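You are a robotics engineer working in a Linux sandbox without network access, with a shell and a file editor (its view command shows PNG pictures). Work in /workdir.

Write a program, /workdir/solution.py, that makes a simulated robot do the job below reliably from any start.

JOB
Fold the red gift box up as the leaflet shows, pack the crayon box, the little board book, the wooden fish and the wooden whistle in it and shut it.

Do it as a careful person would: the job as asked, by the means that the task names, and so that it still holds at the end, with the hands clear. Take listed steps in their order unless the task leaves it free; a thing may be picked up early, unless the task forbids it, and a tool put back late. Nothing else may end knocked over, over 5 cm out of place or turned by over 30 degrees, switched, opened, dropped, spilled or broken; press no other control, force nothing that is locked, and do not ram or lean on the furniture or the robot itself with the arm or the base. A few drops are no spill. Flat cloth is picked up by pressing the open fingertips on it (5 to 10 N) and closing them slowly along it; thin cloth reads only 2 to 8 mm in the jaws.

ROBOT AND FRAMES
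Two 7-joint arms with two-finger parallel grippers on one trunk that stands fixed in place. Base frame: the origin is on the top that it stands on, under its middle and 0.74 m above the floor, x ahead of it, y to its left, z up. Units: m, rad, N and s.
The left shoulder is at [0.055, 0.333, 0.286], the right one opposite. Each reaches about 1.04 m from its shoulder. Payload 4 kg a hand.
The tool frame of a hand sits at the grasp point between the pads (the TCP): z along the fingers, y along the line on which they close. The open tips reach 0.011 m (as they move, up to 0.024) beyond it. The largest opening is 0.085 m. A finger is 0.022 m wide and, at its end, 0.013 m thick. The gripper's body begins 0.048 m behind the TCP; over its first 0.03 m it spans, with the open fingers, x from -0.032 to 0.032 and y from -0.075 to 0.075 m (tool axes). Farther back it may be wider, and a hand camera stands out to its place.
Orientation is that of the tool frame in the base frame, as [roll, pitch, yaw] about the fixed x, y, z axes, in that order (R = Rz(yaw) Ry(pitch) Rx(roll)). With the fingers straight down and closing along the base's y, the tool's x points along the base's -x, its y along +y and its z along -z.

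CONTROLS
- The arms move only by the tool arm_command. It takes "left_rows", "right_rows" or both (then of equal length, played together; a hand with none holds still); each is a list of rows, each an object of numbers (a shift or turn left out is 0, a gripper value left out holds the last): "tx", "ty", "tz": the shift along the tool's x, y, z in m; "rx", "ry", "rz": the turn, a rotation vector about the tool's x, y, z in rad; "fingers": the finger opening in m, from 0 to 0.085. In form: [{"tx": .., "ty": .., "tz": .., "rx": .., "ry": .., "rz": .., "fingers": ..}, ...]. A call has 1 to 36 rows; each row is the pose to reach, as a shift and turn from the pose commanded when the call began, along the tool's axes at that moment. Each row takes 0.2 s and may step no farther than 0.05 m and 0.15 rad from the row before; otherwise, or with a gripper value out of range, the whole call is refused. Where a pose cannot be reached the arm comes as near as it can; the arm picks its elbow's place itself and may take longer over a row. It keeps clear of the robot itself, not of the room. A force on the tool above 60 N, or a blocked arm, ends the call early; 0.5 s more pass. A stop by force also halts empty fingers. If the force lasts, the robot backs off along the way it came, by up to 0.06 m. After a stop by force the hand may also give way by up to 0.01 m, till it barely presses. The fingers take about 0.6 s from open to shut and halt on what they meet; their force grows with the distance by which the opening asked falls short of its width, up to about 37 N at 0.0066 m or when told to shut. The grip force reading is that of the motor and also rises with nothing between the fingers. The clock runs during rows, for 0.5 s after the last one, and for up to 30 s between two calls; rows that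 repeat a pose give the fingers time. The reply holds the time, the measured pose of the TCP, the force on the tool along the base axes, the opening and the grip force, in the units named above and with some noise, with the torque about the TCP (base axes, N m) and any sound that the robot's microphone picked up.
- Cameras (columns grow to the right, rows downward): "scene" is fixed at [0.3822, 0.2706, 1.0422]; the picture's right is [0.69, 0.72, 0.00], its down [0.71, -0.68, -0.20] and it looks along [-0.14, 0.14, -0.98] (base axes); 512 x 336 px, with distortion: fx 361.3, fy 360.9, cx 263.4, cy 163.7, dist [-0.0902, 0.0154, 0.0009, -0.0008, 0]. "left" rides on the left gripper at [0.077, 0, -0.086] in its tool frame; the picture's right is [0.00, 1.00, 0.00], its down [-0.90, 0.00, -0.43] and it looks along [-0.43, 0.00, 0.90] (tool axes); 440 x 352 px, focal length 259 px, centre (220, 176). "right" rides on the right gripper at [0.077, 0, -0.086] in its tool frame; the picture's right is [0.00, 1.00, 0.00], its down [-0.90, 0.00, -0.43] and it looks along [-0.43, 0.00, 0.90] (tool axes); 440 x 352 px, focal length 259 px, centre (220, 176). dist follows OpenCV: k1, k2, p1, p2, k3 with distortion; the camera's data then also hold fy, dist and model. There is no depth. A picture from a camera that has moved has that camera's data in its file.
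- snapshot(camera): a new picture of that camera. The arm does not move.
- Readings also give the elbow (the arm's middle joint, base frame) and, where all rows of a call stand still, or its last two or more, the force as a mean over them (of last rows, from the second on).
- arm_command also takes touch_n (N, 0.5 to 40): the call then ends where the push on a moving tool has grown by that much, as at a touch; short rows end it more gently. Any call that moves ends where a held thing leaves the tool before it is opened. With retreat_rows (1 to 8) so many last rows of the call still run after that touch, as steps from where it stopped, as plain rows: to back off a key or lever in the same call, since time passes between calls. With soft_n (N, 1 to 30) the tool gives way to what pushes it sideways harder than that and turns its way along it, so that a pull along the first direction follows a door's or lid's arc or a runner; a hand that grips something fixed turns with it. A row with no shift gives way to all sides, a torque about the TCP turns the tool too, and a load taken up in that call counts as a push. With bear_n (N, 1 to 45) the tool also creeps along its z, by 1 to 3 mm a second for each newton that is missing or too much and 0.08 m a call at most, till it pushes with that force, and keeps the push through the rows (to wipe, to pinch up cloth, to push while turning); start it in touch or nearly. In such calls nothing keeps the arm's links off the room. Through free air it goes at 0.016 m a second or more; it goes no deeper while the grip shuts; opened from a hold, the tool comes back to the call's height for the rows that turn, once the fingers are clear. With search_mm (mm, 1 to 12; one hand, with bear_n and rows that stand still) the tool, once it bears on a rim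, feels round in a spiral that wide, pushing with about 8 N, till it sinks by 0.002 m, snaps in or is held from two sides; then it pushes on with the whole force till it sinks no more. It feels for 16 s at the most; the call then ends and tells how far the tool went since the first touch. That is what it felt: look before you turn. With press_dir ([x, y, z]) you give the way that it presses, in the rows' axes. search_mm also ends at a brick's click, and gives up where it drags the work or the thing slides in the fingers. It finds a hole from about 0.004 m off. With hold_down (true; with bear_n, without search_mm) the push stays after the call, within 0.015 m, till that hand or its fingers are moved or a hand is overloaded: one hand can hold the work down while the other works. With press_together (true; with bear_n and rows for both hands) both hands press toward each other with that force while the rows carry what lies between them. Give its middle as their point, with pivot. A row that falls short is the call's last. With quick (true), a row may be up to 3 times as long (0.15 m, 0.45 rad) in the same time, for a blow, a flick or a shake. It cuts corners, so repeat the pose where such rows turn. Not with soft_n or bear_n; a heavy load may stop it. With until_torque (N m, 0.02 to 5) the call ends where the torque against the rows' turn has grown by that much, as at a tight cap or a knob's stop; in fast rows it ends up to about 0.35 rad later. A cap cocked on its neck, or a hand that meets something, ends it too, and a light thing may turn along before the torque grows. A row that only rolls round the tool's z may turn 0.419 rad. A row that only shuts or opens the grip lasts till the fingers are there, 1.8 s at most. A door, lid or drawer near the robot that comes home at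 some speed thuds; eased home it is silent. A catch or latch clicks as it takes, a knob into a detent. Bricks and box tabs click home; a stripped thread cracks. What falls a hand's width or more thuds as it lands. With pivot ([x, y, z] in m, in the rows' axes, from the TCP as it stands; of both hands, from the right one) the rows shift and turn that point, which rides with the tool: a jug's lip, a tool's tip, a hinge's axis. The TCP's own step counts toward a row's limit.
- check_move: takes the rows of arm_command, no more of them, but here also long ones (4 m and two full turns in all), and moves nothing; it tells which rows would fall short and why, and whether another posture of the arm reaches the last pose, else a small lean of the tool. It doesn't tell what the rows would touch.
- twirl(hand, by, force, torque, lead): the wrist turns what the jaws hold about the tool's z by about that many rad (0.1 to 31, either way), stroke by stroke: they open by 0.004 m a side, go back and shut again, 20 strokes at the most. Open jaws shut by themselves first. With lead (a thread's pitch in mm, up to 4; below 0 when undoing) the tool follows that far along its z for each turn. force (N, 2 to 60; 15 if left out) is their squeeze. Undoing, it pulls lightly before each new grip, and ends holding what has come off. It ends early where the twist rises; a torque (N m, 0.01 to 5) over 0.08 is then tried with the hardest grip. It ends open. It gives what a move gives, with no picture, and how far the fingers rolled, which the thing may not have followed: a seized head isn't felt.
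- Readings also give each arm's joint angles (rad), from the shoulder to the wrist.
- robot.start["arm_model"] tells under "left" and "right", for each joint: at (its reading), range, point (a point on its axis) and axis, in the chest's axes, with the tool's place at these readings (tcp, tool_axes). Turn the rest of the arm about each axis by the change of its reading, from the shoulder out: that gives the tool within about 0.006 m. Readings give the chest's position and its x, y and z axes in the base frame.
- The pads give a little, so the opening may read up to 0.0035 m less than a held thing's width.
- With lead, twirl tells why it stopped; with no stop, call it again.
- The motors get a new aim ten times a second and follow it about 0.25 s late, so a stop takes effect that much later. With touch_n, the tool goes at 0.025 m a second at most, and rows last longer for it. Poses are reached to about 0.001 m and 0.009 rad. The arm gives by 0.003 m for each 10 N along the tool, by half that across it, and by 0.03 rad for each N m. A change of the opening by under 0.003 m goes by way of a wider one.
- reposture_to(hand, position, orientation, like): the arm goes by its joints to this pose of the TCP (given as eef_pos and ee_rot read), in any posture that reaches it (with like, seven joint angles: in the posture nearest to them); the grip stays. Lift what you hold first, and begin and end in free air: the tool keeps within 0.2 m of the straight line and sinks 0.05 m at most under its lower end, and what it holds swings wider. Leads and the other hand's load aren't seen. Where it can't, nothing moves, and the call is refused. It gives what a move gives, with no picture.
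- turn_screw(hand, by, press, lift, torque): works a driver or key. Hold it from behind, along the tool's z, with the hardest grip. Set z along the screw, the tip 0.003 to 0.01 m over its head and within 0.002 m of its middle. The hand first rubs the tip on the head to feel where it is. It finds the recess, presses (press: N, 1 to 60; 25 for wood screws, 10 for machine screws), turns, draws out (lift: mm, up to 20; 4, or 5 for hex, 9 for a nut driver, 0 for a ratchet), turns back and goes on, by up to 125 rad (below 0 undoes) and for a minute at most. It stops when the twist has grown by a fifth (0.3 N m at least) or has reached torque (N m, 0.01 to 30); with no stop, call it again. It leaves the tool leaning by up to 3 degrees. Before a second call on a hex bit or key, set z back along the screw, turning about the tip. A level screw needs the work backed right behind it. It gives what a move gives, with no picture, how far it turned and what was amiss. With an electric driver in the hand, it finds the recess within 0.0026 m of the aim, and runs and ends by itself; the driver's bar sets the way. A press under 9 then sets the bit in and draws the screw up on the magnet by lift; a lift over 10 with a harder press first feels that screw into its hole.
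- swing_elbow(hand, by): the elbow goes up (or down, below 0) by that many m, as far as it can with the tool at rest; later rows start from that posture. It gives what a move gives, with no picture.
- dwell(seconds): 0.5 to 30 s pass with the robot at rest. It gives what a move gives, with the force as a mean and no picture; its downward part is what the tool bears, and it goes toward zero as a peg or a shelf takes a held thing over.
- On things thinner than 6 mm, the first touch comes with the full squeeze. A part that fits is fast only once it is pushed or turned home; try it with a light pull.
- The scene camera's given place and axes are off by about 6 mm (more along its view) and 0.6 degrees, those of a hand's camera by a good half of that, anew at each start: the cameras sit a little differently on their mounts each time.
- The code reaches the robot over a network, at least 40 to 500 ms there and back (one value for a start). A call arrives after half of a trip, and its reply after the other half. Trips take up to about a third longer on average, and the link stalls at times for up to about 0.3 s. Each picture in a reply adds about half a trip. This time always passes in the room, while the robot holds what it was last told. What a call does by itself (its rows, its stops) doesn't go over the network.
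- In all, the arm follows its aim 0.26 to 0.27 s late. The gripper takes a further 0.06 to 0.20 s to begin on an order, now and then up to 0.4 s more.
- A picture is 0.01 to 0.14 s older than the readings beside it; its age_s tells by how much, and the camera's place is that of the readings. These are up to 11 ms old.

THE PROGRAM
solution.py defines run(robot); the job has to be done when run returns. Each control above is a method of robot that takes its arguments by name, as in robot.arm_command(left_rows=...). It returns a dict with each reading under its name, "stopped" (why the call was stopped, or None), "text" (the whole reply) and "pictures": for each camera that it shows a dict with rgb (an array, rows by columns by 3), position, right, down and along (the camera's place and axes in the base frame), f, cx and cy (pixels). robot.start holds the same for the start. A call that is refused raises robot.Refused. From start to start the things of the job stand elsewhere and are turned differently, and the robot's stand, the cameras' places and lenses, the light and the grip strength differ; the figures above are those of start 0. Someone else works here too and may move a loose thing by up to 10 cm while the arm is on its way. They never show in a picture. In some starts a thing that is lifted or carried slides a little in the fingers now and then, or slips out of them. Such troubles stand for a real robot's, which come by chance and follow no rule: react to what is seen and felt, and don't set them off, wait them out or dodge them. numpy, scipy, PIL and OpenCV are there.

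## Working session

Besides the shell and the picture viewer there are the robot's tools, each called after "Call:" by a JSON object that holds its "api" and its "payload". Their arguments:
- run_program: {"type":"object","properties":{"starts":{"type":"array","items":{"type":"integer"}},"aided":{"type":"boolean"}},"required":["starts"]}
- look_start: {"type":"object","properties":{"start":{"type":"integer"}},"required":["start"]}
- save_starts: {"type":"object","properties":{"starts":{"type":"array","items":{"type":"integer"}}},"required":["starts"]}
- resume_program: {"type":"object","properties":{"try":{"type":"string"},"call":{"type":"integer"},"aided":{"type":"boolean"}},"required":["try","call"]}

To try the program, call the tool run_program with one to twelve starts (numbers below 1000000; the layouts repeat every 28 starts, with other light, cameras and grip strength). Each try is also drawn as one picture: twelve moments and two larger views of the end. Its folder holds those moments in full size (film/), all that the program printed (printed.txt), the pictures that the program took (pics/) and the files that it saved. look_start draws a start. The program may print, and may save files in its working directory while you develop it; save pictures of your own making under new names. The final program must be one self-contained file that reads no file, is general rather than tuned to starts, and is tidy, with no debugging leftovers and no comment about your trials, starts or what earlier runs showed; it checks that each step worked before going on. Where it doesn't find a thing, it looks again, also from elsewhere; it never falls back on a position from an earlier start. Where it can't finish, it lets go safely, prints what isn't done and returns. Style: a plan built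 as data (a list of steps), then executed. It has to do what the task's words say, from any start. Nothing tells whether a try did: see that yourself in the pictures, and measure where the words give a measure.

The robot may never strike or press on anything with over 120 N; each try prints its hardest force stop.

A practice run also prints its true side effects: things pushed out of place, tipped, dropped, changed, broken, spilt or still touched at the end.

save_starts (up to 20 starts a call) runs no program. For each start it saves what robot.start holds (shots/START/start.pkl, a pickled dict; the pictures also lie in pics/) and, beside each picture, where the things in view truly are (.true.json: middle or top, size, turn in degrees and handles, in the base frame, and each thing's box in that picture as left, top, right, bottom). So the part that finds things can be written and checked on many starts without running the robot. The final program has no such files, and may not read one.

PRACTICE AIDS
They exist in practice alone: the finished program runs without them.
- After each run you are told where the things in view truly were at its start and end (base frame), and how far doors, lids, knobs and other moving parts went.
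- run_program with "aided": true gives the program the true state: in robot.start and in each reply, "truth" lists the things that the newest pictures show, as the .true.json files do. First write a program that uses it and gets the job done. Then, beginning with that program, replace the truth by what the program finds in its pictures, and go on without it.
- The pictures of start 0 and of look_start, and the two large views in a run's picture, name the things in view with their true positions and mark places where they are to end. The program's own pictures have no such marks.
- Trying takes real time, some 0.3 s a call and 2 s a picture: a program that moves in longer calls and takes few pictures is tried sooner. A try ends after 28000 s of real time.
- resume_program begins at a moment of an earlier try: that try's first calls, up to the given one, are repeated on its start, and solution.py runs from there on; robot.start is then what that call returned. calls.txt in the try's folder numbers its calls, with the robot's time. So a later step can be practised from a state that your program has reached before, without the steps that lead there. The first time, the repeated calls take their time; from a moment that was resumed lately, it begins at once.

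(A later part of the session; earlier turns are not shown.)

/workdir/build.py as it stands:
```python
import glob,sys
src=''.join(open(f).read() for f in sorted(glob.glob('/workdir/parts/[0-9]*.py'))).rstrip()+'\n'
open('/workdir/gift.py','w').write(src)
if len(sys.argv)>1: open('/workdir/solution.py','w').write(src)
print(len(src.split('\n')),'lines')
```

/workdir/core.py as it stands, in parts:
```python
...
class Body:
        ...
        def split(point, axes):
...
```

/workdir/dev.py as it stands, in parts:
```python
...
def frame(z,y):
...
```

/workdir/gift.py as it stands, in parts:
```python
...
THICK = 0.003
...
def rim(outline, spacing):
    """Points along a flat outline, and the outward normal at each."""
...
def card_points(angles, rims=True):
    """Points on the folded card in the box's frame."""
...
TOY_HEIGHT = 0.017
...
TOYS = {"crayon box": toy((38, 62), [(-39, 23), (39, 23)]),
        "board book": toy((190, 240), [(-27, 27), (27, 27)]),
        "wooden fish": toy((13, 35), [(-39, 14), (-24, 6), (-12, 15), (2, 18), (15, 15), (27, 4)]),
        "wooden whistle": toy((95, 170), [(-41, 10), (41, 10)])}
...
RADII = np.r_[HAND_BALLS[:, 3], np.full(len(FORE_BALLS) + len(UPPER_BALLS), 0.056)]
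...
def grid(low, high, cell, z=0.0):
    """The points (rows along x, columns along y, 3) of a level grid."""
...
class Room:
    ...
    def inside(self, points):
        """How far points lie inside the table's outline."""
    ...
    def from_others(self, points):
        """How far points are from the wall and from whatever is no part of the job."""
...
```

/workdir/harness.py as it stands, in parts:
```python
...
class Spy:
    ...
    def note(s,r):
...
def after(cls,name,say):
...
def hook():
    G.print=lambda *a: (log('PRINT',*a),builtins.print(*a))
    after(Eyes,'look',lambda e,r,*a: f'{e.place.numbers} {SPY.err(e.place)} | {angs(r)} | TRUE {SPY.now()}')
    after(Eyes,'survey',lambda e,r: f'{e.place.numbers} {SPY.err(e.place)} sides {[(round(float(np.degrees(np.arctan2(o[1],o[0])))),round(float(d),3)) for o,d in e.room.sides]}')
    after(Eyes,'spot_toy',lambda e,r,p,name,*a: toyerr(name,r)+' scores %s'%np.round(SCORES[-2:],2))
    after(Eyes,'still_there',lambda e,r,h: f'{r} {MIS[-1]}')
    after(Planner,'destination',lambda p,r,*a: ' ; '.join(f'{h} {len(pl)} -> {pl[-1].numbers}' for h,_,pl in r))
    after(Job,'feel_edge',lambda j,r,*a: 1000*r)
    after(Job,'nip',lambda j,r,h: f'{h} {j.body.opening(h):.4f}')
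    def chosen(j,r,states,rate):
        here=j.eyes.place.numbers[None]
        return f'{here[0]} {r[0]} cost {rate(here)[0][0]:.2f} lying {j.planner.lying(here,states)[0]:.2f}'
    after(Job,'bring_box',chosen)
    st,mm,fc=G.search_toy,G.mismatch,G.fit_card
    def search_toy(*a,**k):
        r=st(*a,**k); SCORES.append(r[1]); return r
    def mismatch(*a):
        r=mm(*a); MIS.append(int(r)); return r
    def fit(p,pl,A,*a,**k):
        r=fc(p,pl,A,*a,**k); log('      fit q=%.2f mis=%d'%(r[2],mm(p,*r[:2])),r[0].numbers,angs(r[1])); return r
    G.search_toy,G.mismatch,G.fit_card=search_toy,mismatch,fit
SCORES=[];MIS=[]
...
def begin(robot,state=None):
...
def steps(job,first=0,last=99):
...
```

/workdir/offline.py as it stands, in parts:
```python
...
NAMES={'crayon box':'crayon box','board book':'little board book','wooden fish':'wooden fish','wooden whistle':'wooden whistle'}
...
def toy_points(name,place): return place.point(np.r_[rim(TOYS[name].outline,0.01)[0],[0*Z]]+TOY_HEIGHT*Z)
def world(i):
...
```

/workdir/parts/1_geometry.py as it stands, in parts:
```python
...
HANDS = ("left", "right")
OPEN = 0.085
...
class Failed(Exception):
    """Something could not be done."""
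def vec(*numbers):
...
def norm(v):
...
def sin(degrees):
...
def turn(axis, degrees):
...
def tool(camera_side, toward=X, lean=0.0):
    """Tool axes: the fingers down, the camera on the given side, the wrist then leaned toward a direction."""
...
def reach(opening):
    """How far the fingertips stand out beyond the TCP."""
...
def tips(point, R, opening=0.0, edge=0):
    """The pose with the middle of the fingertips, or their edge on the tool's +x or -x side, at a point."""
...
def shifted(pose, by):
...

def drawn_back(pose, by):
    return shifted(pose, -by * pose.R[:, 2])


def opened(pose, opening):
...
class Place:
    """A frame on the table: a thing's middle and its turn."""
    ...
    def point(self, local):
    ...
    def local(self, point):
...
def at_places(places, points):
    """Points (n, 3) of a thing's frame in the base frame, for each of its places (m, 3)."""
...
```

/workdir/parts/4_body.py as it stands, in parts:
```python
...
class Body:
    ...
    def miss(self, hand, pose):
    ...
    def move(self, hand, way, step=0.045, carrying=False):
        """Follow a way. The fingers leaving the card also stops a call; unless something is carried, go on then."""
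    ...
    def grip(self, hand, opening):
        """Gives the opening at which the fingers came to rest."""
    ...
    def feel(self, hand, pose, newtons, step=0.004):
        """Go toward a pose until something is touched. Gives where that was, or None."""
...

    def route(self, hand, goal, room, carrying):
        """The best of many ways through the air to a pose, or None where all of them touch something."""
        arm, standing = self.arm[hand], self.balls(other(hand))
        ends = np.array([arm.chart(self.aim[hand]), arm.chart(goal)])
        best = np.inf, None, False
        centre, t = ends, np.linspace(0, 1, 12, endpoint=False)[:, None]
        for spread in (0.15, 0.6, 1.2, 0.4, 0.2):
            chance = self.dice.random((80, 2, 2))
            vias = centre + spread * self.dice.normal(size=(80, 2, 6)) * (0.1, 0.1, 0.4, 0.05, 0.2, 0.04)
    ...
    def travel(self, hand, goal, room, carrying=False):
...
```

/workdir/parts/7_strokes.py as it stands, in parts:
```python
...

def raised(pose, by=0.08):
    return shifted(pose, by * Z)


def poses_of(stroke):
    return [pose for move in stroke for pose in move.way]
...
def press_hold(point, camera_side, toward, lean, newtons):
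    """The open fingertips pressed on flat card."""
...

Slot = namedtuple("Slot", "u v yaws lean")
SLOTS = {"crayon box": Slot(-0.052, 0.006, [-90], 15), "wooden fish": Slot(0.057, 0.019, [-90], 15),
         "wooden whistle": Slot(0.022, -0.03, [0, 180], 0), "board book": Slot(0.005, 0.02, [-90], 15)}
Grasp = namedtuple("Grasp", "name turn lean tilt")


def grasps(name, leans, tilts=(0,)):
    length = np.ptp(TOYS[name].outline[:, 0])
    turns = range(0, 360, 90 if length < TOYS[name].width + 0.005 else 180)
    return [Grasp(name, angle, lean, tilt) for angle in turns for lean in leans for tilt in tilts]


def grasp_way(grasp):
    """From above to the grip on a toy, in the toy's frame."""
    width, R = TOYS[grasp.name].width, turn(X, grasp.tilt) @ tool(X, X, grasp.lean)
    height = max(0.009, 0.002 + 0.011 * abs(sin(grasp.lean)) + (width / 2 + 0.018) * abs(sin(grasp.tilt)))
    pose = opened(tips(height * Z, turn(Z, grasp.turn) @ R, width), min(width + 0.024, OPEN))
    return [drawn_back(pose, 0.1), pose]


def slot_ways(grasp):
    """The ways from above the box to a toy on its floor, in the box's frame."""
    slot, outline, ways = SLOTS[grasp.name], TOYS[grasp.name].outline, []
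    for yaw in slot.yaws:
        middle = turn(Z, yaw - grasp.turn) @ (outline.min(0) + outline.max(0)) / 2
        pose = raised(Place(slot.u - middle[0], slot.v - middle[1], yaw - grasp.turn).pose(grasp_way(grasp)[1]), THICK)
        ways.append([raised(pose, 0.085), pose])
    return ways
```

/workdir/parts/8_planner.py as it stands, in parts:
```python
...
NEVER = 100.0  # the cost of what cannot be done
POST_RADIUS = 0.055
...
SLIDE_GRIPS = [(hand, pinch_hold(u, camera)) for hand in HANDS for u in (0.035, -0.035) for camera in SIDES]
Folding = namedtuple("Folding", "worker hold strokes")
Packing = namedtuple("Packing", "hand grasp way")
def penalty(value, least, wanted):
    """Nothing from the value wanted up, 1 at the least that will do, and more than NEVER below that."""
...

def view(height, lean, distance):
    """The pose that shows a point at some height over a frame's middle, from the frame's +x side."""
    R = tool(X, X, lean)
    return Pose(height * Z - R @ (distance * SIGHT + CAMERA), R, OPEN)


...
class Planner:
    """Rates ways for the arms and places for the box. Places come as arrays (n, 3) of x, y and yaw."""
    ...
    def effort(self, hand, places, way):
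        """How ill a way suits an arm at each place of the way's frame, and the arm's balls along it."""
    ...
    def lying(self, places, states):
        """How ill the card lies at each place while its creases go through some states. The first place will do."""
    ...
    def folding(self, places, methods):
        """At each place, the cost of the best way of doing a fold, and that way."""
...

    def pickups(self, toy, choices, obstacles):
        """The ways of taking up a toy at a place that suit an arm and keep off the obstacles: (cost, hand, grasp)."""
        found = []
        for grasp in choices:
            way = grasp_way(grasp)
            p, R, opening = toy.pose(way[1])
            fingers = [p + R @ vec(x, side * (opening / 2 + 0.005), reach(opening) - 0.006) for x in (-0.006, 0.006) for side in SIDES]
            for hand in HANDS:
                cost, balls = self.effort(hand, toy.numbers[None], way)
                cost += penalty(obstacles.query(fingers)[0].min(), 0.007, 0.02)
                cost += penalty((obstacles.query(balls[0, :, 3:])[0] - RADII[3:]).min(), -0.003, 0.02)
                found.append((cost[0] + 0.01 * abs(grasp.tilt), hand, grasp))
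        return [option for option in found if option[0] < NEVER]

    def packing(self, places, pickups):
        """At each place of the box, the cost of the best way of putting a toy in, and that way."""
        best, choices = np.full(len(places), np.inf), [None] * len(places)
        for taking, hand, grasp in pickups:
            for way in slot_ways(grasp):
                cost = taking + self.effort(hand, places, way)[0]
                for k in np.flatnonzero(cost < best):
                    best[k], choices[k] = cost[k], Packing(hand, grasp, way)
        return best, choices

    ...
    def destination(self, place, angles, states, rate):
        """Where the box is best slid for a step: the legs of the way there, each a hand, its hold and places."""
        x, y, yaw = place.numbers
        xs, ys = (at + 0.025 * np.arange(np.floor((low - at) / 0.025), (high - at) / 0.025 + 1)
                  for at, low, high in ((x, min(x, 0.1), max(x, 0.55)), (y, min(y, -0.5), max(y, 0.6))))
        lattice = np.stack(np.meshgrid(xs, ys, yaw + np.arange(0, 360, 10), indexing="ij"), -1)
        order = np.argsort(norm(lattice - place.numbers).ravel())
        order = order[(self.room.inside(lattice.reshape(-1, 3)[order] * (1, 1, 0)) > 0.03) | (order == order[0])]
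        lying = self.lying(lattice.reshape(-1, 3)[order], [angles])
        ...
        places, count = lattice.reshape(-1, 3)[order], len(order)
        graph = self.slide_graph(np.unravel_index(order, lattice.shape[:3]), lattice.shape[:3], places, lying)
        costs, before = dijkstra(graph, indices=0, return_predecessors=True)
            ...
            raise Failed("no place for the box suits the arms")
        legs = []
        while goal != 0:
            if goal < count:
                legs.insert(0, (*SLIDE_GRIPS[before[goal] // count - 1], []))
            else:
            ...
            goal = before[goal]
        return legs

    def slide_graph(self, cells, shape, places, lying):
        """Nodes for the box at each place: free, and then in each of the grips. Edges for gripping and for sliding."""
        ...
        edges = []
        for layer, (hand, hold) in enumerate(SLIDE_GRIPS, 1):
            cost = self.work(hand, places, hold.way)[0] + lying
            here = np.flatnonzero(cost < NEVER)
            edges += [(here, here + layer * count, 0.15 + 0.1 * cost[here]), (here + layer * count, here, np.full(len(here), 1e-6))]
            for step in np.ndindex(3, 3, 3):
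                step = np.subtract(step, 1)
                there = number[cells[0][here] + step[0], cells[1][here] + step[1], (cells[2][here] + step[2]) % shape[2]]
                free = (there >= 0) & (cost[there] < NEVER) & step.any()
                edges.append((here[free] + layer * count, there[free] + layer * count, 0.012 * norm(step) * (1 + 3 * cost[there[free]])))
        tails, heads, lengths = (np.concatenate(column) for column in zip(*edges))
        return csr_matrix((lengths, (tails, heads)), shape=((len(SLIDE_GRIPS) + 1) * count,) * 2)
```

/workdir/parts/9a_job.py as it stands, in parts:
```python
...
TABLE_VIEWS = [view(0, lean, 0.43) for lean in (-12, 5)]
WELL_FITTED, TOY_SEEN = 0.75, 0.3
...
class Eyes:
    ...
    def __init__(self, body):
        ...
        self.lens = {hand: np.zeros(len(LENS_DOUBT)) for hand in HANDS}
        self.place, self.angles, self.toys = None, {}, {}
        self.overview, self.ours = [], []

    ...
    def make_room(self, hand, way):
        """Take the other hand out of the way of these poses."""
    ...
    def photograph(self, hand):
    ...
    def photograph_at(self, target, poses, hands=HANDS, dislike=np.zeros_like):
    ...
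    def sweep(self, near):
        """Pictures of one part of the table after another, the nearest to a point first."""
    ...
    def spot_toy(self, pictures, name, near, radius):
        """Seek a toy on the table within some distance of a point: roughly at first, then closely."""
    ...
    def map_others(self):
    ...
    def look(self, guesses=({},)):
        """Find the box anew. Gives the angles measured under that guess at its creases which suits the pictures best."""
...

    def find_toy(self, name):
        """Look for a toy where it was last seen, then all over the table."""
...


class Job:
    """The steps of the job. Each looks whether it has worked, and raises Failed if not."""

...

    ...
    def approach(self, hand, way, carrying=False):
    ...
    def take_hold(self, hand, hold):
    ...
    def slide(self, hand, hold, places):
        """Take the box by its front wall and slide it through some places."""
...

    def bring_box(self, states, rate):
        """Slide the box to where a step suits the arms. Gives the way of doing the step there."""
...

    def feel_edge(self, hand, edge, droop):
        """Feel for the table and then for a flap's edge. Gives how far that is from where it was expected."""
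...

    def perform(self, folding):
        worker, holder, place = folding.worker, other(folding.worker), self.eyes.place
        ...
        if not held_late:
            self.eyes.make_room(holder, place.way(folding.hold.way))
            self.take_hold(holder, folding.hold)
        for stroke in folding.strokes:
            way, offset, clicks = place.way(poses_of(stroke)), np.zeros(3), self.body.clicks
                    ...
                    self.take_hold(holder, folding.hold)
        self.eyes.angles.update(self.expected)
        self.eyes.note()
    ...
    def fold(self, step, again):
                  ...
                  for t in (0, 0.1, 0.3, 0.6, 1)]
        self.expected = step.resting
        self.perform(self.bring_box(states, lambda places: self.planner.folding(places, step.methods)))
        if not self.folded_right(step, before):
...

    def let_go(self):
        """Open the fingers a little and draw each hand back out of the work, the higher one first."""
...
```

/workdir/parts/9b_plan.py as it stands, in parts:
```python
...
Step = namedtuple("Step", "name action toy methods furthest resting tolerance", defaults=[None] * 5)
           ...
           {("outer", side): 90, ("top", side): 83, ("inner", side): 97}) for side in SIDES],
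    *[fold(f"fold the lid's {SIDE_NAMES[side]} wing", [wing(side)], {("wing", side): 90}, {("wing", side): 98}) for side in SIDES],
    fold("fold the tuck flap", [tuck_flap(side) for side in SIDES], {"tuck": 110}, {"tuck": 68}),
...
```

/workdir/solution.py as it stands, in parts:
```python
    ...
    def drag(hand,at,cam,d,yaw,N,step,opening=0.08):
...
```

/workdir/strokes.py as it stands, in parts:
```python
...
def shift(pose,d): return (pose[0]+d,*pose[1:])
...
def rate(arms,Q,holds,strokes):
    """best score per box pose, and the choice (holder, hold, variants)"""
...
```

```bash
cd /workdir && python - <<'E'
def sub(p,a,b):
    s=open(p).read(); assert s.count(a)==1,(p,a[:60],s.count(a)); open(p,'w').write(s.replace(a,b))
# strokes: grasps without tilt
p='parts/7_strokes.py'; s=open(p).read(); i=s.index('Slot = namedtuple')
s=s[:i]+'''Slot = namedtuple("Slot", "u v yaws lean")
SLOTS = {"crayon box": Slot(-0.052, 0.006, [-90], 15), "board book": Slot(0.005, 0.02, [-90], 15),
         "wooden fish": Slot(0.057, 0.019, [-90], 15), "wooden whistle": Slot(0.022, -0.03, [0, 180], 0)}
TOY_BOUNDS = vec(-0.081, -0.048), vec(0.081, 0.056)  # within these the toys leave room for the wings and the tuck flap
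Grasp = namedtuple("Grasp", "name turn")


def grasps(name):
    square = np.ptp(TOYS[name].outline[:, 0]) < TOYS[name].width + 0.005
    return [Grasp(name, angle) for angle in range(0, 360, 90 if square else 180)]


def grasp_way(grasp):
    """From above to the grip on a toy, in the toy's frame."""
    width, R = TOYS[grasp.name].width, turn(Z, grasp.turn) @ tool(X, X, SLOTS[grasp.name].lean)
    pose = opened(tips(0.009 * Z, R, width), min(width + 0.024, OPEN))
    return [drawn_back(pose, 0.1), pose]


def slot_ways(grasp):
    """The ways from above the box to a toy on its floor, in the box's frame."""
    slot, outline, ways = SLOTS[grasp.name], TOYS[grasp.name].outline, []
    for yaw in slot.yaws:
        middle = turn(Z, yaw - grasp.turn) @ (outline.min(0) + outline.max(0)) / 2
        pose = raised(Place(slot.u - middle[0], slot.v - middle[1], yaw - grasp.turn).pose(grasp_way(grasp)[1]), THICK)
        ways.append([raised(pose, 0.085), pose])
    return ways


def on_toy(toward, camera, lean):
    """From above to the shut fingertips on a toy's top."""
    pose = tips(TOY_HEIGHT * Z, tool(camera * toward, toward, lean), edge=camera)
    return [drawn_back(pose, 0.08), pose]


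'''
open(p,'w').write(s)
sub('parts/1_geometry.py','''def drawn_back(pose, by):''','''def raised(pose, by=0.08):
    return shifted(pose, by * Z)


def drawn_back(pose, by):''')
sub('parts/7_strokes.py','''def raised(pose, by=0.08):
    return shifted(pose, by * Z)


''','')
sub('parts/4_body.py','''    def route(self''','''    def drag(self, hand, pose, by, depth):
        """Feel down onto a thing at about a pose, press in by a depth, draw the fingertips along and lift them."""
        self.move(hand, [raised(pose, 0.025)])
        touch = self.feel(hand, raised(pose, -0.006), 3)
        if touch is None:
            raise Failed("there was nothing under the fingertips")
        down = raised(opened(touch, pose.opening), -depth)
        self.move(hand, [down, shifted(down, by)], 0.005)
        self.move(hand, [drawn_back(shifted(down, by), 0.08)])

    def route(self''')
p='parts/8_planner.py'
sub(p,'''Folding = namedtuple(''','''DRAG_GRIPS = [(hand, press_hold(0 * Z, heading(a), heading(a), lean, None)) for hand in HANDS for a in range(0, 360, 60) for lean in (0, 25)]
Folding = namedtuple(''')
s=open(p).read(); i=s.index('    def pickups('); j=s.index('    def packing(')
s=s[:i]+'''    def taking(self, places, name, obstacles):
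        """For each hand and grasp, the cost of taking up a toy at each of some places, amid obstacles."""
        costs = {}
        for grasp in grasps(name):
            way = grasp_way(grasp)
            p, R, opening = way[1]
            fingers = np.array([p + R @ vec(x, side * (opening / 2 + 0.005), reach(opening) - 0.006) for x in (-0.006, 0.006) for side in SIDES])
            for hand in HANDS:
                cost, balls = self.effort(hand, places, way)
                cost += penalty(obstacles.query(at_places(places, fingers))[0].min(1), 0.007, 0.02)
                costs[hand, grasp] = cost + penalty((obstacles.query(balls[:, :, 3:])[0] - RADII[3:]).min((1, 2)), -0.003, 0.02)
        return costs

    def drawing(self, toy, name, obstacles):
        """The best way to draw a toy by its top to where it is easily taken up: the cost, hand, way and shift."""
        shifts = np.array([[length * heading(a) for length in np.arange(0, 0.31, 0.03)] for a in range(0, 360, 20)])
        places = (toy.numbers + shifts).reshape(-1, 3)
        points = at_places(places, rim(TOYS[name].outline, 0.015)[0] + 0.008 * Z)
        from_posts = norm(points[:, :, None] - self.room.posts).min((1, 2)) - POST_RADIUS
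        track = sum(penalty(value, min(least, value[0] - 0.004), wanted) for value, least, wanted in (
            (self.room.inside(points).min(1), 0.02, 0.05), (from_posts, 0, 0.02), (self.room.from_others(points).min(1), 0.01, 0.04),
            (obstacles.query(points)[0].min(1), 0.004, 0.025)))
        ending = np.min(list(self.taking(places, name, obstacles).values()), 0).reshape(shifts.shape[:2]) + norm(shifts)
        options = []
        for way in (on_toy(heading(a), camera, lean) for a in range(0, 360, 30) for camera in SIDES for lean in (10, 25, 40, 52)):
            for hand in HANDS:
                cost, balls = self.effort(hand, places, way)
                cost += track + penalty((obstacles.query(balls[:, :, 3:12])[0] - RADII[3:12]).min((1, 2)), -0.003, 0.02)
                cost = (np.maximum.accumulate(cost.reshape(ending.shape), 1) * 0.5 + 2 * ending)[:, 1:]
                options.append((cost.min(), hand, toy.way(way), shifts[:, 1:].reshape(-1, 3)[cost.argmin()]))
        return min(options, key=lambda option: option[0])

'''+s[j:]
s=s.replace('''    def packing(self, places, pickups):
        """At each place of the box, the cost of the best way of putting a toy in, and that way."""
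        best, choices = np.full(len(places), np.inf), [None] * len(places)
        for taking, hand, grasp in pickups:
''','''    def packing(self, places, takings):
        """At each place of the box, the cost of the best way of putting a toy in, and that way."""
        best, choices = np.full(len(places), np.inf), [None] * len(places)
        for (hand, grasp), taking in takings.items():
''')
s=s.replace('''        """Where the box is best slid for a step: the legs of the way there, each a hand, its hold and places."""
        x, y, yaw = place.numbers
''','''        """Where the box is best brought for a step: the cost of the step there, and the legs of the way.

        Each leg is a hand, its hold and places. The box is slid by its front wall; flat card is dragged and not turned.
        """
        x, y, yaw = place.numbers
        grips, turns = (SLIDE_GRIPS, np.arange(0, 360, 10)) if angles.get("front", 0) > 60 else (DRAG_GRIPS, vec(0))
''')
s=s.replace("np.meshgrid(xs, ys, yaw + np.arange(0, 360, 10), indexing","np.meshgrid(xs, ys, yaw + turns, indexing")
s=s.replace("graph = self.slide_graph(np.unravel_index(order, lattice.shape[:3]), lattice.shape[:3], places, lying)","graph = self.slide_graph(grips, np.unravel_index(order, lattice.shape[:3]), lattice.shape[:3], places, lying)")
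s=s.replace('''        legs = []
        while goal != 0:
            if goal < count:
                legs.insert(0, (*SLIDE_GRIPS[before[goal] // count - 1], []))''','''        legs, best = [], best - costs[goal]
        while goal != 0:
            if goal < count:
                legs.insert(0, (*grips[before[goal] // count - 1], []))''')
s=s.replace("        return legs\n","        return best, legs\n")
s=s.replace("def slide_graph(self, cells, shape, places, lying):","def slide_graph(self, grips, cells, shape, places, lying):")
s=s.replace("for layer, (hand, hold) in enumerate(SLIDE_GRIPS, 1):","for layer, (hand, hold) in enumerate(grips, 1):")
s=s.replace('''0.15 + 0.1 * cost[here]), (here''','''(0.15 if hold.verb == "pinch" else 0.3) + 0.1 * cost[here]),
                      (here''')
s=s.replace('''            for step in np.ndindex(3, 3, 3):
                step = np.subtract(step, 1)
''','''            for step in np.indices((3, 3, 3)).reshape(3, -1).T - 1:
''')
s=s.replace("& step.any()\n","& step.any() & (abs(step[2]) < shape[2])\n")
s=s.replace("shape=((len(SLIDE_GRIPS) + 1) * count,) * 2)","shape=((len(grips) + 1) * count,) * 2)")
open(p,'w').write(s)
p='parts/9a_job.py'
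s=open(p).read(); i=s.index('    def bring_box('); j=s.index('    def feel_edge(')
s=s[:i]+'''    def drag(self, hand, hold, places):
        """Press on the flat card and draw it toward some places. It follows by two thirds of the fingers' travel."""
        by = 1.5 * (places[:4][-1].p - self.eyes.place.p)
        way = [shifted(pose, -by / 6) for pose in self.eyes.place.way(hold.way)]
        self.approach(hand, way + [shifted(way[1], by)])
        self.body.drag(hand, way[1], by, 0.004)
        self.eyes.place = places[:4][-1]

    def bring_box(self, states, rate):
        """Bring the box to where a step suits the arms. Gives the way of doing the step there."""
        hoped = 0.0
        for attempt in range(10):
            here = self.eyes.place.numbers[None]
            cost, choices = rate(here)
            if cost[0] + self.planner.lying(here, states)[0] < hoped + 0.2:
                return choices[0]
            hoped, legs = self.planner.destination(self.eyes.place, self.eyes.angles, states, rate)
            if not legs:
                return choices[0]
            if legs[0][1].verb == "press":
                self.drag(*legs[0])
            else:
                for leg in legs:
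                    self.slide(*leg)
            self.eyes.look()
        raise Failed("the box could not be brought to a place that suits the arms")

'''+s[j:]
i=s.index('    def let_go(')
s=s[:i]+'''    def takings(self, name):
        return self.planner.taking(self.eyes.toys[name].numbers[None], name, self.eyes.obstacles(name))

    def free_toy(self, name):
        """While a toy lies where no hand takes it up well, draw it away by its top."""
        for attempt in range(5):
            awkward = min(cost[0] for cost in self.takings(name).values())
            if awkward < 0.5:
                return
            cost, hand, way, by = self.planner.drawing(self.eyes.toys[name], name, self.eyes.obstacles(name))
            if awkward < min(NEVER, cost / 2):
                return
            if cost > NEVER / 2:
                break
            self.approach(hand, way + [shifted(way[1], by)])
            planned = self.eyes.toys[name]
            if self.eyes.toy_from(hand, name) and norm(self.eyes.toys[name].p - planned.p) < 0.02:
                self.body.drag(hand, shifted(way[1], self.eyes.toys[name].p - planned.p), by, 0.0015)
                self.eyes.toys[name] = Place(*self.eyes.toys[name].numbers + by)
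                self.eyes.find_toy(name)
        raise Failed(f"the {name} lies out of the hands' reach")

    def aim_at_toy(self, name):
        """Bring a hand over a toy, till its picture agrees with the aim. Gives the way of packing it."""
        hand = None
        for attempt in range(5):
            cost, choices = self.planner.packing(self.eyes.place.numbers[None], self.takings(name))
            if cost[0] > NEVER:
                break
            way = self.eyes.toys[name].way(grasp_way(choices[0].grasp))
            if hand == choices[0].hand and self.body.miss(hand, way[0]) < 0.025:
                return choices[0]
            self.approach(choices[0].hand, way)
            hand = choices[0].hand if self.eyes.toy_from(choices[0].hand, name) else None
        raise Failed(f"the {name} is not where it can be taken up")

    def holds(self, hand, name):
        return -0.008 < self.body.opening(hand) - TOYS[name].width < 0.005

    def put_down(self, hand, name, way):
        """Carry a toy to the top of a way, feel down it, let go and come back up."""
        above, pose = (opened(pose, 0.0) for pose in way)
        self.approach(hand, [above, pose], carrying=True)
        if not self.holds(hand, name):
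            raise Failed(f"the {name} slipped out of the fingers")
        touch = self.body.feel(hand, raised(pose, -0.002), 3)
        if touch and touch.p[2] > pose.p[2] + 0.03 and self.holds(hand, name):
            self.body.move(hand, [above], carrying=True)
            raise Failed(f"the {name} met something on its way down")
        self.body.grip(hand, TOYS[name].width + 0.006)
        self.body.move(hand, [opened(above, TOYS[name].width + 0.006)], 0.015)

    def settle_toy(self, name):
        """Whether a toy is in the box. If it lies in the way of the lid's flaps, draw it inward."""
        for attempt in range(3):
            toy = self.eyes.toy_in_box(name)
            if toy is None:
                return False
            corners = toy.point(TOYS[name].outline)[:, :2]
            low, high = TOY_BOUNDS[0] - corners.min(0), TOY_BOUNDS[1] - corners.max(0)
            if (low <= 0).all() and (high >= 0).all():
                return True
            by = np.r_[np.clip(0, np.minimum(low + 0.004, (low + high) / 2), np.maximum(high - 0.004, (low + high) / 2)), 0]
            way = [shifted(pose, toy.p + THICK * Z) for pose in on_toy(-Y, 1, 15)]
            way[0] = raised(way[1], 0.09)
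            hand = min(HANDS, key=lambda hand: self.planner.effort(hand, self.eyes.place.numbers[None], way)[0][0])
            self.approach(hand, self.eyes.place.way(way))
            self.body.drag(hand, self.eyes.place.pose(way[1]), self.eyes.place.R @ by, 0.0015)
        raise Failed(f"the {name} lies in the way of the lid's flaps")

    def pack(self, step, again):
        name = step.toy
        if again:
            self.eyes.look()
            if self.settle_toy(name):
                return
        if again or name not in self.eyes.toys:
            self.eyes.find_toy(name)
        self.free_toy(name)
        takings = self.takings(name)
        self.bring_box([self.eyes.angles], lambda places: self.planner.packing(places, takings))
        hand, grasp, way = self.aim_at_toy(name)
        above, pose = self.eyes.toys[name].way(grasp_way(grasp))
        self.body.move(hand, [above, drawn_back(pose, 0.03)])
        if self.body.feel(hand, pose, 4):
            raise Failed(f"the fingers met something on their way down to the {name}")
        self.body.grip(hand, 0.0)
        if not self.holds(hand, name):
            raise Failed(f"the {name} is not between the fingers")
        self.eyes.forget(name)
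        try:
            self.body.move(hand, [opened(above, 0.0)], 0.02, carrying=True)
            self.put_down(hand, name, self.eyes.place.way(way))
        except Failed:
            if self.holds(hand, name):
                self.put_down(hand, name, [above, pose])
            raise
        if not self.settle_toy(name):
            raise Failed(f"the {name} is not seen in the box")

'''+s[i:]
i=s.index('    def find_toy('); j=s.index('class Job:')
s=s[:i]+'''    def obstacles(self, name):
        """The points of the box and of the toys on the table but one."""
        return cKDTree(np.concatenate([self.place.point(card_points(self.angles))]
                                      + [toy_points(*toy) for toy in self.toys.items() if toy[0] != name]))

    def forget(self, name):
        self.last_seen = self.toys.pop(name, self.last_seen)
        self.note()

    def find_toy(self, name):
        """Look for a toy where it was last seen, then all over the table."""
        self.forget(name)
        for picture in self.sweep(self.last_seen.p):
            place = self.spot_toy([picture], name, picture.position * (1, 1, 0), 0.4)
            if place:
                self.toys[name] = place
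                return self.map_others()
        raise Failed(f"the {name} was not found")

    def toy_from(self, hand, name):
        """Find a toy anew, from where a hand is if it can be seen from there. Gives whether it could."""
        place = self.spot_toy([self.photograph(hand)], name, self.toys[name].p, 0.03)
        if place is None:
            self.find_toy(name)
            return False
        self.toys[name] = place
        self.note()
        return True

    def toy_in_box(self, name):
        """A toy's place in the box's frame, or None if it is not seen there."""
        yaw = self.place.numbers[2]
        picture = self.photograph_at(self.place.p, TABLE_VIEWS[:1], HANDS, lambda a: 0.2 * sin(a - yaw))
        points = grid(self.place.p - 0.13, self.place.p + 0.13, 0.001, 0.018)
        outside = (np.abs(self.place.local(points)[..., :2]) > (0.085, 0.05)).any(-1)
        place, score = search_toy([picture], name, points, outside, 4)
        return Place(*self.place.local(place.p)[:2], place.numbers[2] - yaw) if score > TOY_SEEN else None


'''+s[j:]
s=s.replace('''        self.place, self.angles, self.toys = None, {}, {}
''','''        self.place, self.angles, self.toys, self.last_seen = None, {}, {}, Place(0.3, 0, 0)
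''')
s=s.replace('''            self.eyes.make_room(holder, place.way(folding.hold.way))
            self.take_hold(holder, folding.hold)
        for stroke''','''            self.eyes.make_room(holder, place.way(folding.hold.way))
            self.take_hold(holder, folding.hold)
        for stroke''')
s=s.replace("    def perform(self, folding):","    def perform(self, folding, resting):")
s=s.replace("self.eyes.angles.update(self.expected)","self.eyes.angles.update(resting)")
s=s.replace('''        self.expected = step.resting
        self.perform(self.bring_box(states, lambda places: self.planner.folding(places, step.methods)))''','''        self.perform(self.bring_box(states, lambda places: self.planner.folding(places, step.methods)), step.resting)''')
open(p,'w').write(s)
sub('parts/9b_plan.py','''    *[fold(f"fold the lid's''','''    *[Step(f"pack the {name}", Job.pack, name) for name in TOYS],
    *[fold(f"fold the lid's''')
sub('harness.py',"lambda p,r,*a: ' ; '.join(f'{h} {len(pl)} -> {pl[-1].numbers}' for h,_,pl in r))","lambda p,r,*a: '%.2f '%r[0]+' ; '.join(f'{h} {len(pl)} -> {pl[-1].numbers}' for h,_,pl in r[1]))\n    after(Planner,'drawing',lambda p,r,*a: f'{r[0]:.2f} {r[1]} lean {np.degrees(np.arccos(-r[2][1].R[2,2])):.0f} by {r[3]}')\n    after(Eyes,'toy_in_box',lambda e,r,n: f'{n} {None if r is None else r.numbers} score {SCORES[-1]:.2f} true '+(str(SPY.place(e.place).local(vec(*SPY.T[NAMES[n]][\"centre\"]))) if NAMES[n] in SPY.T else ''))\n    after(Job,'holds',lambda j,r,h,n: f'{r} {j.body.opening(h):.4f}')")
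E
python build.py; cat > t3.py <<'E'
from offline import *
for i in range(28):
    s,arm,room,place,toys=world(i); pl=Planner(arm,room); out=[]; t=time.time()
    for n,P in toys.items():
        ob=cKDTree(np.concatenate([[9*Z]]+[toy_points(m,Q) for m,Q in toys.items() if m!=n]))
        c=min(x[0] for x in pl.taking(P.numbers[None],n,ob).values())
        if c>0.5:
            b=pl.drawing(P,n,ob)
            out.append(f"{n.split()[1]} {c:.1f} -> {b[0]:.1f} {b[1]} l{np.degrees(np.arccos(-b[2][1].R[2,2])):.0f} {b[3][:2].round(2)}")
    if out: print(i,' | '.join(out),'%.0fs'%(time.time()-t))
E
python t3.py
```

```text
1698 lines
1 box 0.8 -> 0.3 right l10 [-0.02 -0.09] | fish 102.3 -> 0.1 right l52 [ 0.05 -0.04] | whistle 1.1 -> 0.1 right l40 [0.03 0.05] 7s
6 book 0.6 -> 0.1 left l25 [-0.03 -0.01] 2s
7 whistle 107.9 -> 0.7 right l52 [ 0.14 -0.05] 2s
10 book 101.3 -> 0.3 left l40 [-0.03  0.15] | whistle 101.3 -> 0.6 left l52 [ 0.15 -0.26] 4s
13 fish 102.1 -> 0.4 left l52 [-0.03  0.18] | whistle 0.7 -> 0.3 left l25 [0.08 0.13] 5s
14 box 0.7 -> 0.2 right l40 [ 0.06 -0.02] | fish 0.8 -> 0.1 right l40 [ 0.05 -0.04] | whistle 103.4 -> 0.2 left l52 [ 0.07 -0.06] 7s
15 whistle 0.5 -> 0.4 left l25 [-0.03  0.15] 3s
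17 whistle 0.7 -> 0.3 left l25 [0.08 0.13] 2s
18 fish 101.5 -> 0.1 right l25 [ 0.05 -0.04] | whistle 205.9 -> 0.7 left l52 [ 0.03 -0.15] 5s
19 book 103.6 -> 0.7 left l52 [ 0.05 -0.08] | fish 101.2 -> 0.2 left l52 [ 0.03 -0.05] 5s
20 book 102.6 -> 0.2 right l52 [ 0.07 -0.06] 3s
22 box 101.3 -> 0.2 right l10 [-0.02 -0.09] | fish 102.3 -> 0.6 right l52 [ 0.12 -0.21] 5s
24 whistle 107.3 -> 0.3 right l52 [0.15 0.  ] 2s
25 box 0.6 -> 0.1 right l52 [0.05 0.04] 2s
26 box 0.9 -> 0.3 left l25 [0.06 0.  ] | whistle 0.7 -> 0.2 left l25 [-0.03  0.01] 4s
27 fish 101.1 -> 0.1 left l52 [0.06 0.  ] | whistle 103.7 -> 0.2 right l52 [ 0.11 -0.04] 4s
```

```bash
cd /workdir && python - <<'E'
p='parts/8_planner.py'; s=open(p).read()
a="cost += track + penalty((obstacles.query(balls[:, :, 3:12])[0] - RADII[3:12]).min((1, 2)), -0.003, 0.02)"
assert a in s
s=s.replace(a,"cost += track + amid(obstacles, balls)")
a="costs[hand, grasp] = cost + penalty((obstacles.query(balls[:, :, 3:])[0] - RADII[3:]).min((1, 2)), -0.003, 0.02)"
assert a in s
s=s.replace(a,"costs[hand, grasp] = cost + amid(obstacles, balls)")
s=s.replace('''def view(height''','''def amid(obstacles, balls):
    """The cost of how near an arm, but for its fingers, comes to some points and to the table."""
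    distance = np.minimum(obstacles.query(balls[:, :, 3:], distance_upper_bound=0.1)[0], balls[:, :, 3:, 2])
    return penalty((distance - RADII[3:]).min((1, 2)), -0.003, 0.02)


def view(height''')
open(p,'w').write(s)
E
python build.py; cat > solution.py <<'E'
import sys; sys.path.insert(0,'/workdir')
from harness import *
def run(robot):
    job,spy=begin(robot); steps(job)
E
```

```text
1704 lines
```

Call:
{"api": "run_program", "payload": {"starts": [24], "aided": true}}

```text
start 24: the program ran to its end; ended at 875 s after 272 calls; force stops 0; side effects: none; picture: runs/046_start24/film.png
truly, at the start (base frame, m): red gift box middle [0.237, -0.106, 0.002], turned 101.0 degrees; crayon box middle [0.267, 0.136, 0.009], turned -35.0 degrees; red gift box inside top [0.234, -0.107, 0.003], turned 101.0 degrees; little board book middle [0.087, 0.101, 0.009], turned -121.0 degrees; wooden fish middle [0.274, 0.302, 0.009], turned 110.0 degrees; wooden whistle middle [-0.005, 0.179, 0.009], turned -171.0 degrees; red gift box front wall middle [0.324, -0.089, 0.002], turned to 0.0 degrees (shut 90.0, open 0.0); red gift box left front ear middle [0.347, -0.207, 0.002], turned to -0.0 degrees (shut 90.0, open 0.0); red gift box right front ear middle [0.299, 0.03, 0.002], turned to -0.0 degrees (shut 90.0, open 0.0); red gift box left outer wall middle [0.263, -0.231, 0.002], turned to -0.0 degrees (shut 90.0, open 0.0); red gift box left wall top middle [0.269, -0.264, 0.002], turned to 0.0 degrees (shut 90.0, open 0.0); red gift box right outer wall middle [0.212, 0.02, 0.002], turned to -0.0 degrees (shut 90.0, open 0.0); red gift box left inner wall middle [0.276, -0.295, 0.002], turned to 0.0 degrees (shut 90.0, open 0.0);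 red gift box right wall top middle [0.206, 0.052, 0.002], turned to -0.0 degrees (shut 90.0, open 0.0); red gift box back wall middle [0.151, -0.123, 0.002], turned to -0.0 degrees (shut 90.0, open 0.0); red gift box right inner wall middle [0.199, 0.083, 0.002], turned to 0.0 degrees (shut 90.0, open 0.0)
truly, at the end (base frame, m): red gift box middle [0.654, 0.106, -0.655], turned 75.0 degrees; crayon box middle [0.267, 0.136, 0.009], turned -35.0 degrees; little board book middle [0.087, 0.101, 0.009], turned -121.0 degrees; wooden fish middle [0.274, 0.302, 0.009], turned 110.0 degrees; wooden whistle middle [-0.005, 0.179, 0.009], turned -171.0 degrees; spindle middle [0.126, -0.882, 0.094], turned 90.0 degrees; pillar middle [0.125, -0.945, 0.083], turned 90.0 degrees; pillar middle [0.125, -0.815, 0.083], turned 90.0 degrees; fir tree middle [0.035, -1.03, 0.045], turned 90.0 degrees; gift box leaflet middle [-0.189, -0.05, 0.133], turned 87.0 degrees; small candle middle [0.185, -0.905, 0.036], turned 90.0 degrees; candle block middle [0.155, -0.88, 0.01], turned 90.0 degrees; small candle middle [0.185, -0.855, 0.036], turned 90.0 degrees; small candle middle [0.185, -0.955, 0.036], turned 90.0 degrees; small candle middle [0.185, -0.805, 0.036], turned 90.0 degrees
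truly, parts that move: red gift box front wall turns from 90 (shut) to 0 (open) degrees: 0 at the start, 0 to 144.1 on the way, 84.6 at the end; red gift box left front ear turns from 90 (shut) to 0 (open) degrees: -0 at the start, -21.8 to 151 on the way, 89.6 at the end; red gift box right front ear turns from 90 (shut) to 0 (open) degrees: -0 at the start, -21.8 to 153 on the way, 89.5 at the end; red gift box left outer wall turns from 90 (shut) to 0 (open) degrees: -0 at the start, -0 to 5.4 on the way, 5.4 at the end; red gift box left wall top turns from 90 (shut) to 0 (open) degrees: 0 at the start, 0 to 0 on the way, -0 at the end; red gift box right outer wall turns from 90 (shut) to 0 (open) degrees: -0 at the start, -0.1 to 90.5 on the way, 88.6 at the end; red gift box left inner wall turns from 90 (shut) to 0 (open) degrees: 0 at the start, 0 to 0 on the way, -0 at the end; red gift box right wall top turns from 90 (shut) to 0 (open) degrees: -0 at the start, -0.6 to 66.7 on the way, 53.5 at the end
Could not fold the right ears in: the card did not stay folded
Could not fold the left ears in: the card did not stay folded
Could not roll the right wall over its ears and lock it: the wall's tabs did not click home
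Looking at the table: no free way for the right hand
Looking at the table: no free way for the right hand
Looking at the table: no free way for the left hand
Could not roll the right wall over its ears and lock it: the box was not found
Looking at the table: the right hand did not get to its place
Looking at the table: no free way for the right hand
Looking at the table: no free way for the right hand
Could not roll the right wall over its ears and lock it: the box was not found
FAILED at 5 roll the right wall over its ears and lock it
```

```bash
cd /workdir && grep -v "left the tool" runs/046_start24/log.txt | cut -c1-210 | head -90
```

```text
[0] STEP 0 find the things
[22]       fit q=0.69 mis=7747 [  0.2394  -0.1045 101.6404] 
[22]       fit q=1.00 mis=2162 [  0.2365  -0.1065 101.3549] 
[22]   spot_toy crayon box [  0.2715   0.1455 141.    ] err -2.5 10.3 yaw -4 scores [0.43 0.45] (2.5s)
[22]   spot_toy board book [ 0.0835  0.1035 60.    ] err -0.5 -4.3 yaw 1 scores [0.61 0.68] (2.7s)
[22]   spot_toy wooden fish [  0.2715   0.3075 114.    ] err -6.0 0.0 yaw 4 scores [0.67 0.66] (2.9s)
[22]   spot_toy wooden whistle [0.0025 0.1815 9.    ] err -7.8 -1.3 yaw 0 scores [0.65 0.77] (3.2s)
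[33]       fit q=1.00 mis=6773 [  0.2372  -0.1063 101.3934] 
[33]   survey [  0.2372  -0.1063 101.3934] err(u,v,yaw) -0.3 -0.1 0.4 sides [(180, 0.33), (0, 0.37), (90, 0.39)] (24.8s)
[33] END 0 True cpu 25 pics 14 t 84
[33] STEP 1 raise the front wall
[33]   destination 0.07 left 3 -> [  0.2372  -0.1563 101.3934] (4.2s)
[44]       fit q=1.00 mis=1313 [ 0.2303 -0.1592 98.7282] 
[44]   look [ 0.2303 -0.1592 98.7282] err(u,v,yaw) -1.2 -0.1 -0.3 |  | TRUE  (1.6s)
[44]   bring_box [ 0.2303 -0.1592 98.7282] left cost 0.08 lying 0.00 (8.2s)
[46]   still_there True 513 (0.1s)
[54]   feel_edge [0.3377 0.0459 0.3959] (0.0s)
[65]       fit q=0.96 mis=1962 [ 0.2295 -0.1586 98.9017] f=86 rfe=-10 lfe=-9
[65]       fit q=0.97 mis=2308 [ 0.2295 -0.1585 98.9444] f=86 rfe=4 lfe=14
[65]       fit q=0.87 mis=5008 [ 0.2298 -0.1585 98.9075] f=-63 rfe=-14 lfe=3
[65]   look [ 0.2295 -0.1586 98.9017] err(u,v,yaw) -0.5 0.6 -0.1 | f=86 rfe=-10 lfe=-9 | TRUE fw=86 lfe=-9 rfe=-9 (3.0s)
[65] END 1 True cpu 12 pics 19 t 201
[65] STEP 2 raise the back wall
[65]   destination 0.93 left 16 -> [  0.2295  -0.1836 -51.0983] (10.3s)
[68]   still_there True 824 (0.1s)
[71]   nip left 0.0028 (0.0s)
[81]       fit q=0.98 mis=649 [  0.2302  -0.1851 -51.1404] f=86 rfe=-11 lfe=-10
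[81]   look [  0.2302  -0.1851 -51.1404] err(u,v,yaw) 1.6 0.3 -0.1 | f=86 rfe=-11 lfe=-10 | TRUE fw=86 lfe=-9 rfe=-9 (1.8s)
[81]   bring_box [  0.2302  -0.1851 -51.1404] left cost 0.69 lying 0.25 (12.8s)
[83]   still_there True 553 (0.1s)
[91]   feel_edge [ 0.1428  0.1457 -6.7   ] (0.0s)
[101]       fit q=0.96 mis=584 [  0.2287  -0.1855 -50.9122] f=86 rfe=-11 lfe=-11 b=86 l=3 rbe=-11 lbe=-12
[101]       fit q=0.95 mis=691 [  0.2286  -0.1856 -50.9199] f=86 rfe=-11 lfe=-10 b=85 l=3 rbe=-10 lbe=-11
[101]       fit q=0.73 mis=5737 [  0.2288  -0.1859 -50.8091] f=86 rfe=-11 lfe=-10 b=-47 l=-43 rbe=-9 lbe=-12
[101]       fit q=0.73 mis=5506 [  0.2287  -0.1858 -50.7879] f=86 rfe=-11 lfe=-10 b=-47 l=-43 rbe=7 lbe=-12
[101]   look [  0.2287  -0.1855 -50.9122] err(u,v,yaw) 0.8 0.2 0.1 | f=86 rfe=-11 lfe=-11 b=86 l=3 rbe=-11 lbe=-12 | TRUE fw=86 lfe=-9 rfe=-9 bw=87 rbe=-12 lbe=-12 (5.1s)
[101] END 2 True cpu 18 pics 25 t 324
[101] STEP 3 fold the right ears in
[101]   destination 0.56 left 8 -> [ 0.2787 -0.0105  9.0878] (10.8s)
[104]   still_there True 2767 (0.1s)
[107]   nip left 0.0026 (0.0s)
[115]       fit q=0.96 mis=2055 [ 0.276  -0.0097  8.8874] f=86 rfe=-10 b=79 rbe=-13 lbe=-13
[115]   look [ 0.276  -0.0097  8.8874] err(u,v,yaw) -1.1 -0.5 -0.1 | f=86 rfe=-10 b=79 rbe=-13 lbe=-13 | TRUE fw=86 lfe=-9 rfe=-9 bw=80 rbe=-12 lbe=-12 (1.2s)
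[115]   bring_box [ 0.276  -0.0097  8.8874] right cost 0.18 lying 0.44 (12.8s)
[117]   still_there True 2077 (0.1s)
[120]   nip left 0.0029 (0.0s)
[138]       fit q=0.78 mis=7712 [ 0.277  -0.0099  8.9155] f=87 rfe=90 b=74 l=8 rbe=88 lbe=-13
[138]       fit q=0.76 mis=9204 [ 0.2771 -0.0099  8.8906] f=87 rfe=43 b=74 l=9 rbe=55 lbe=-13
[138]       fit q=0.71 mis=10456 [ 0.2771 -0.0099  8.8678] f=87 rfe=14 b=75 l=10 rbe=17 lbe=-13
[138]       fit q=0.92 mis=3239 [ 0.2765 -0.0099  8.8576] f=87 rfe=14 b=76 rbe=-55 lbe=-14
[138]   look [ 0.2765 -0.0099  8.8576] err(u,v,yaw) -0.4 0.2 -0.1 | f=87 rfe=14 b=76 rbe=-55 lbe=-14 | TRUE fw=86 lfe=-9 rfe=91 bw=76 rbe=88 lbe=-12 (5.2s)
[138] PRINT Could not fold the right ears in: the card did not stay folded
[142]       fit q=0.72 mis=11877 [ 0.277  -0.0096  8.878 ] f=87 rfe=88 lfe=-9 b=75 l=11 rbe=89 lbe=-13
[142]       fit q=0.96 mis=2456 [ 0.2764 -0.0096  8.8241] f=87 rfe=87 lfe=-5 b=76 rbe=87 lbe=-14
[142]       fit q=0.69 mis=11938 [ 0.2772 -0.0097  8.8573] f=87 rfe=50 lfe=-9 b=76 l=10 rbe=37 lbe=-13
[142]       fit q=0.92 mis=3029 [ 0.2765 -0.0098  8.8063] f=87 rfe=46 lfe=-10 b=76 rbe=5 lbe=-14
[142]       fit q=0.69 mis=10736 [ 0.2774 -0.0095  8.8718] f=87 rfe=22 lfe=-9 b=75 l=10 rbe=-57 lbe=-13
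[142]       fit q=0.93 mis=2916 [ 0.2764 -0.0096  8.8222] f=87 rfe=22 lfe=-4 b=76 rbe=-64 lbe=-14
[142]   look [ 0.2764 -0.0096  8.8241] err(u,v,yaw) -0.5 0.4 -0.2 | f=87 rfe=87 lfe=-5 b=76 rbe=87 lbe=-14 | TRUE fw=86 lfe=-9 rfe=91 bw=76 rbe=88 lbe=-12 (9.0s)
[142] END 3 True cpu 28 pics 33 t 467
[142] STEP 4 fold the left ears in
[142]   destination 0.37 left 18 -> [  0.2764  -0.1596 178.8241] (11.6s)
[144]   still_there True 2648 (0.1s)
[147]   nip left 0.0026 (0.0s)
[157]       fit q=0.70 mis=21719 [  0.2759  -0.16   178.7054] f=86 rfe=89 lfe=-10 b=81 l=8 rbe=89 lbe=-13
[157]       fit q=0.99 mis=1712 [  0.2774  -0.16   178.7081] f=86 rfe=89 lfe=-9 b=74 rbe=88 lbe=-12
[157]   look [  0.2774  -0.16   178.7081] err(u,v,yaw) -1.4 1.0 -0.3 | f=86 rfe=89 lfe=-9 b=74 rbe=88 lbe=-12 | TRUE fw=86 lfe=-9 rfe=90 bw=75 rbe=88 lbe=-12 (3.0s)
[157]   bring_box [  0.2774  -0.16   178.7081] right cost 0.11 lying 0.26 (15.0s)
[159]   still_there True 2276 (0.1s)
[162]   nip left 0.0028 (0.0s)
[180]       fit q=0.77 mis=8366 [  0.2753  -0.1604 178.8379] f=87 rfe=89 lfe=94 b=74 l=8 rbe=89 lbe=89
[180]       fit q=0.76 mis=5603 [  0.2758  -0.1603 178.8305] f=87 rfe=89 lfe=37 b=75 l=5 rbe=88 lbe=53
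[180]       fit q=0.71 mis=9090 [  0.2756  -0.1602 178.8526] f=87 rfe=89 lfe=16 b=74 l=9 rbe=88 lbe=15
[180]       fit q=0.92 mis=3016 [  0.2765  -0.1604 178.7149] f=87 rfe=89 lfe=16 b=75 rbe=88 lbe=-19
[180]   look [  0.2765  -0.1604 178.7149] err(u,v,yaw) -1.5 0.4 -0.3 | f=87 rfe=89 lfe=16 b=75 rbe=88 lbe=-19 | TRUE fw=86 lfe=90 rfe=90 bw=76 rbe=88 lbe=87 (4.8s)
[180] PRINT Could not fold the left ears in: the card did not stay folded
[186]       fit q=0.89 mis=2882 [  0.2759  -0.1605 178.8485] f=87 rfe=89 lfe=94 b=75 rbe=88 lbe=90
[186]       fit q=0.90 mis=2603 [  0.276   -0.1605 178.8329] f=87 rfe=89 lfe=54 b=75 rbe=88 lbe=49
[186]       fit q=0.85 mis=3247 [  0.276   -0.1603 178.887 ] f=87 rfe=89 lfe=27 b=75 l=3 rbe=88 lbe=16
[186]   look [  0.2759  -0.1605 178.8485] err(u,v,yaw) -0.9 0.5 -0.2 | f=87 rfe=89 lfe=94 b=75 rbe=88 lbe=90 | TRUE fw=86 lfe=90 rfe=90 bw=76 rbe=88 lbe=87 (3.2s)
[186] END 4 True cpu 24 pics 41 t 621
[186] STEP 5 roll the right wall over its ears and lock it
[186]   destination 1.36 left 18 -> [ 0.2759 -0.0355  8.8485] (13.7s)
[188]   still_there True 2366 (0.1s)
[191]   nip left 0.0029 (0.0s)
[200]       fit q=0.78 mis=10848 [ 0.2763 -0.0351  8.7756] f=87 rfe=89 lfe=89 b=74 l=10 rbe=89 lbe=88
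[200]   look [ 0.2763 -0.0351  8.7756] err(u,v,yaw) 0.2 -0.1 -0.2 | f=87 rfe=89 lfe=89 b=74 l=10 rbe=89 lbe=88 | TRUE fw=86 lfe=90 rfe=90 bw=76 rbe=88 lbe=87 (1.0s)
[200]   bring_box [ 0.2763 -0.0351  8.7756] right cost 1.10 lying 0.26 (15.3s)
[202]   still_there True 2013 (0.1s)
[205]   nip left 0.0028 (0.0s)
```

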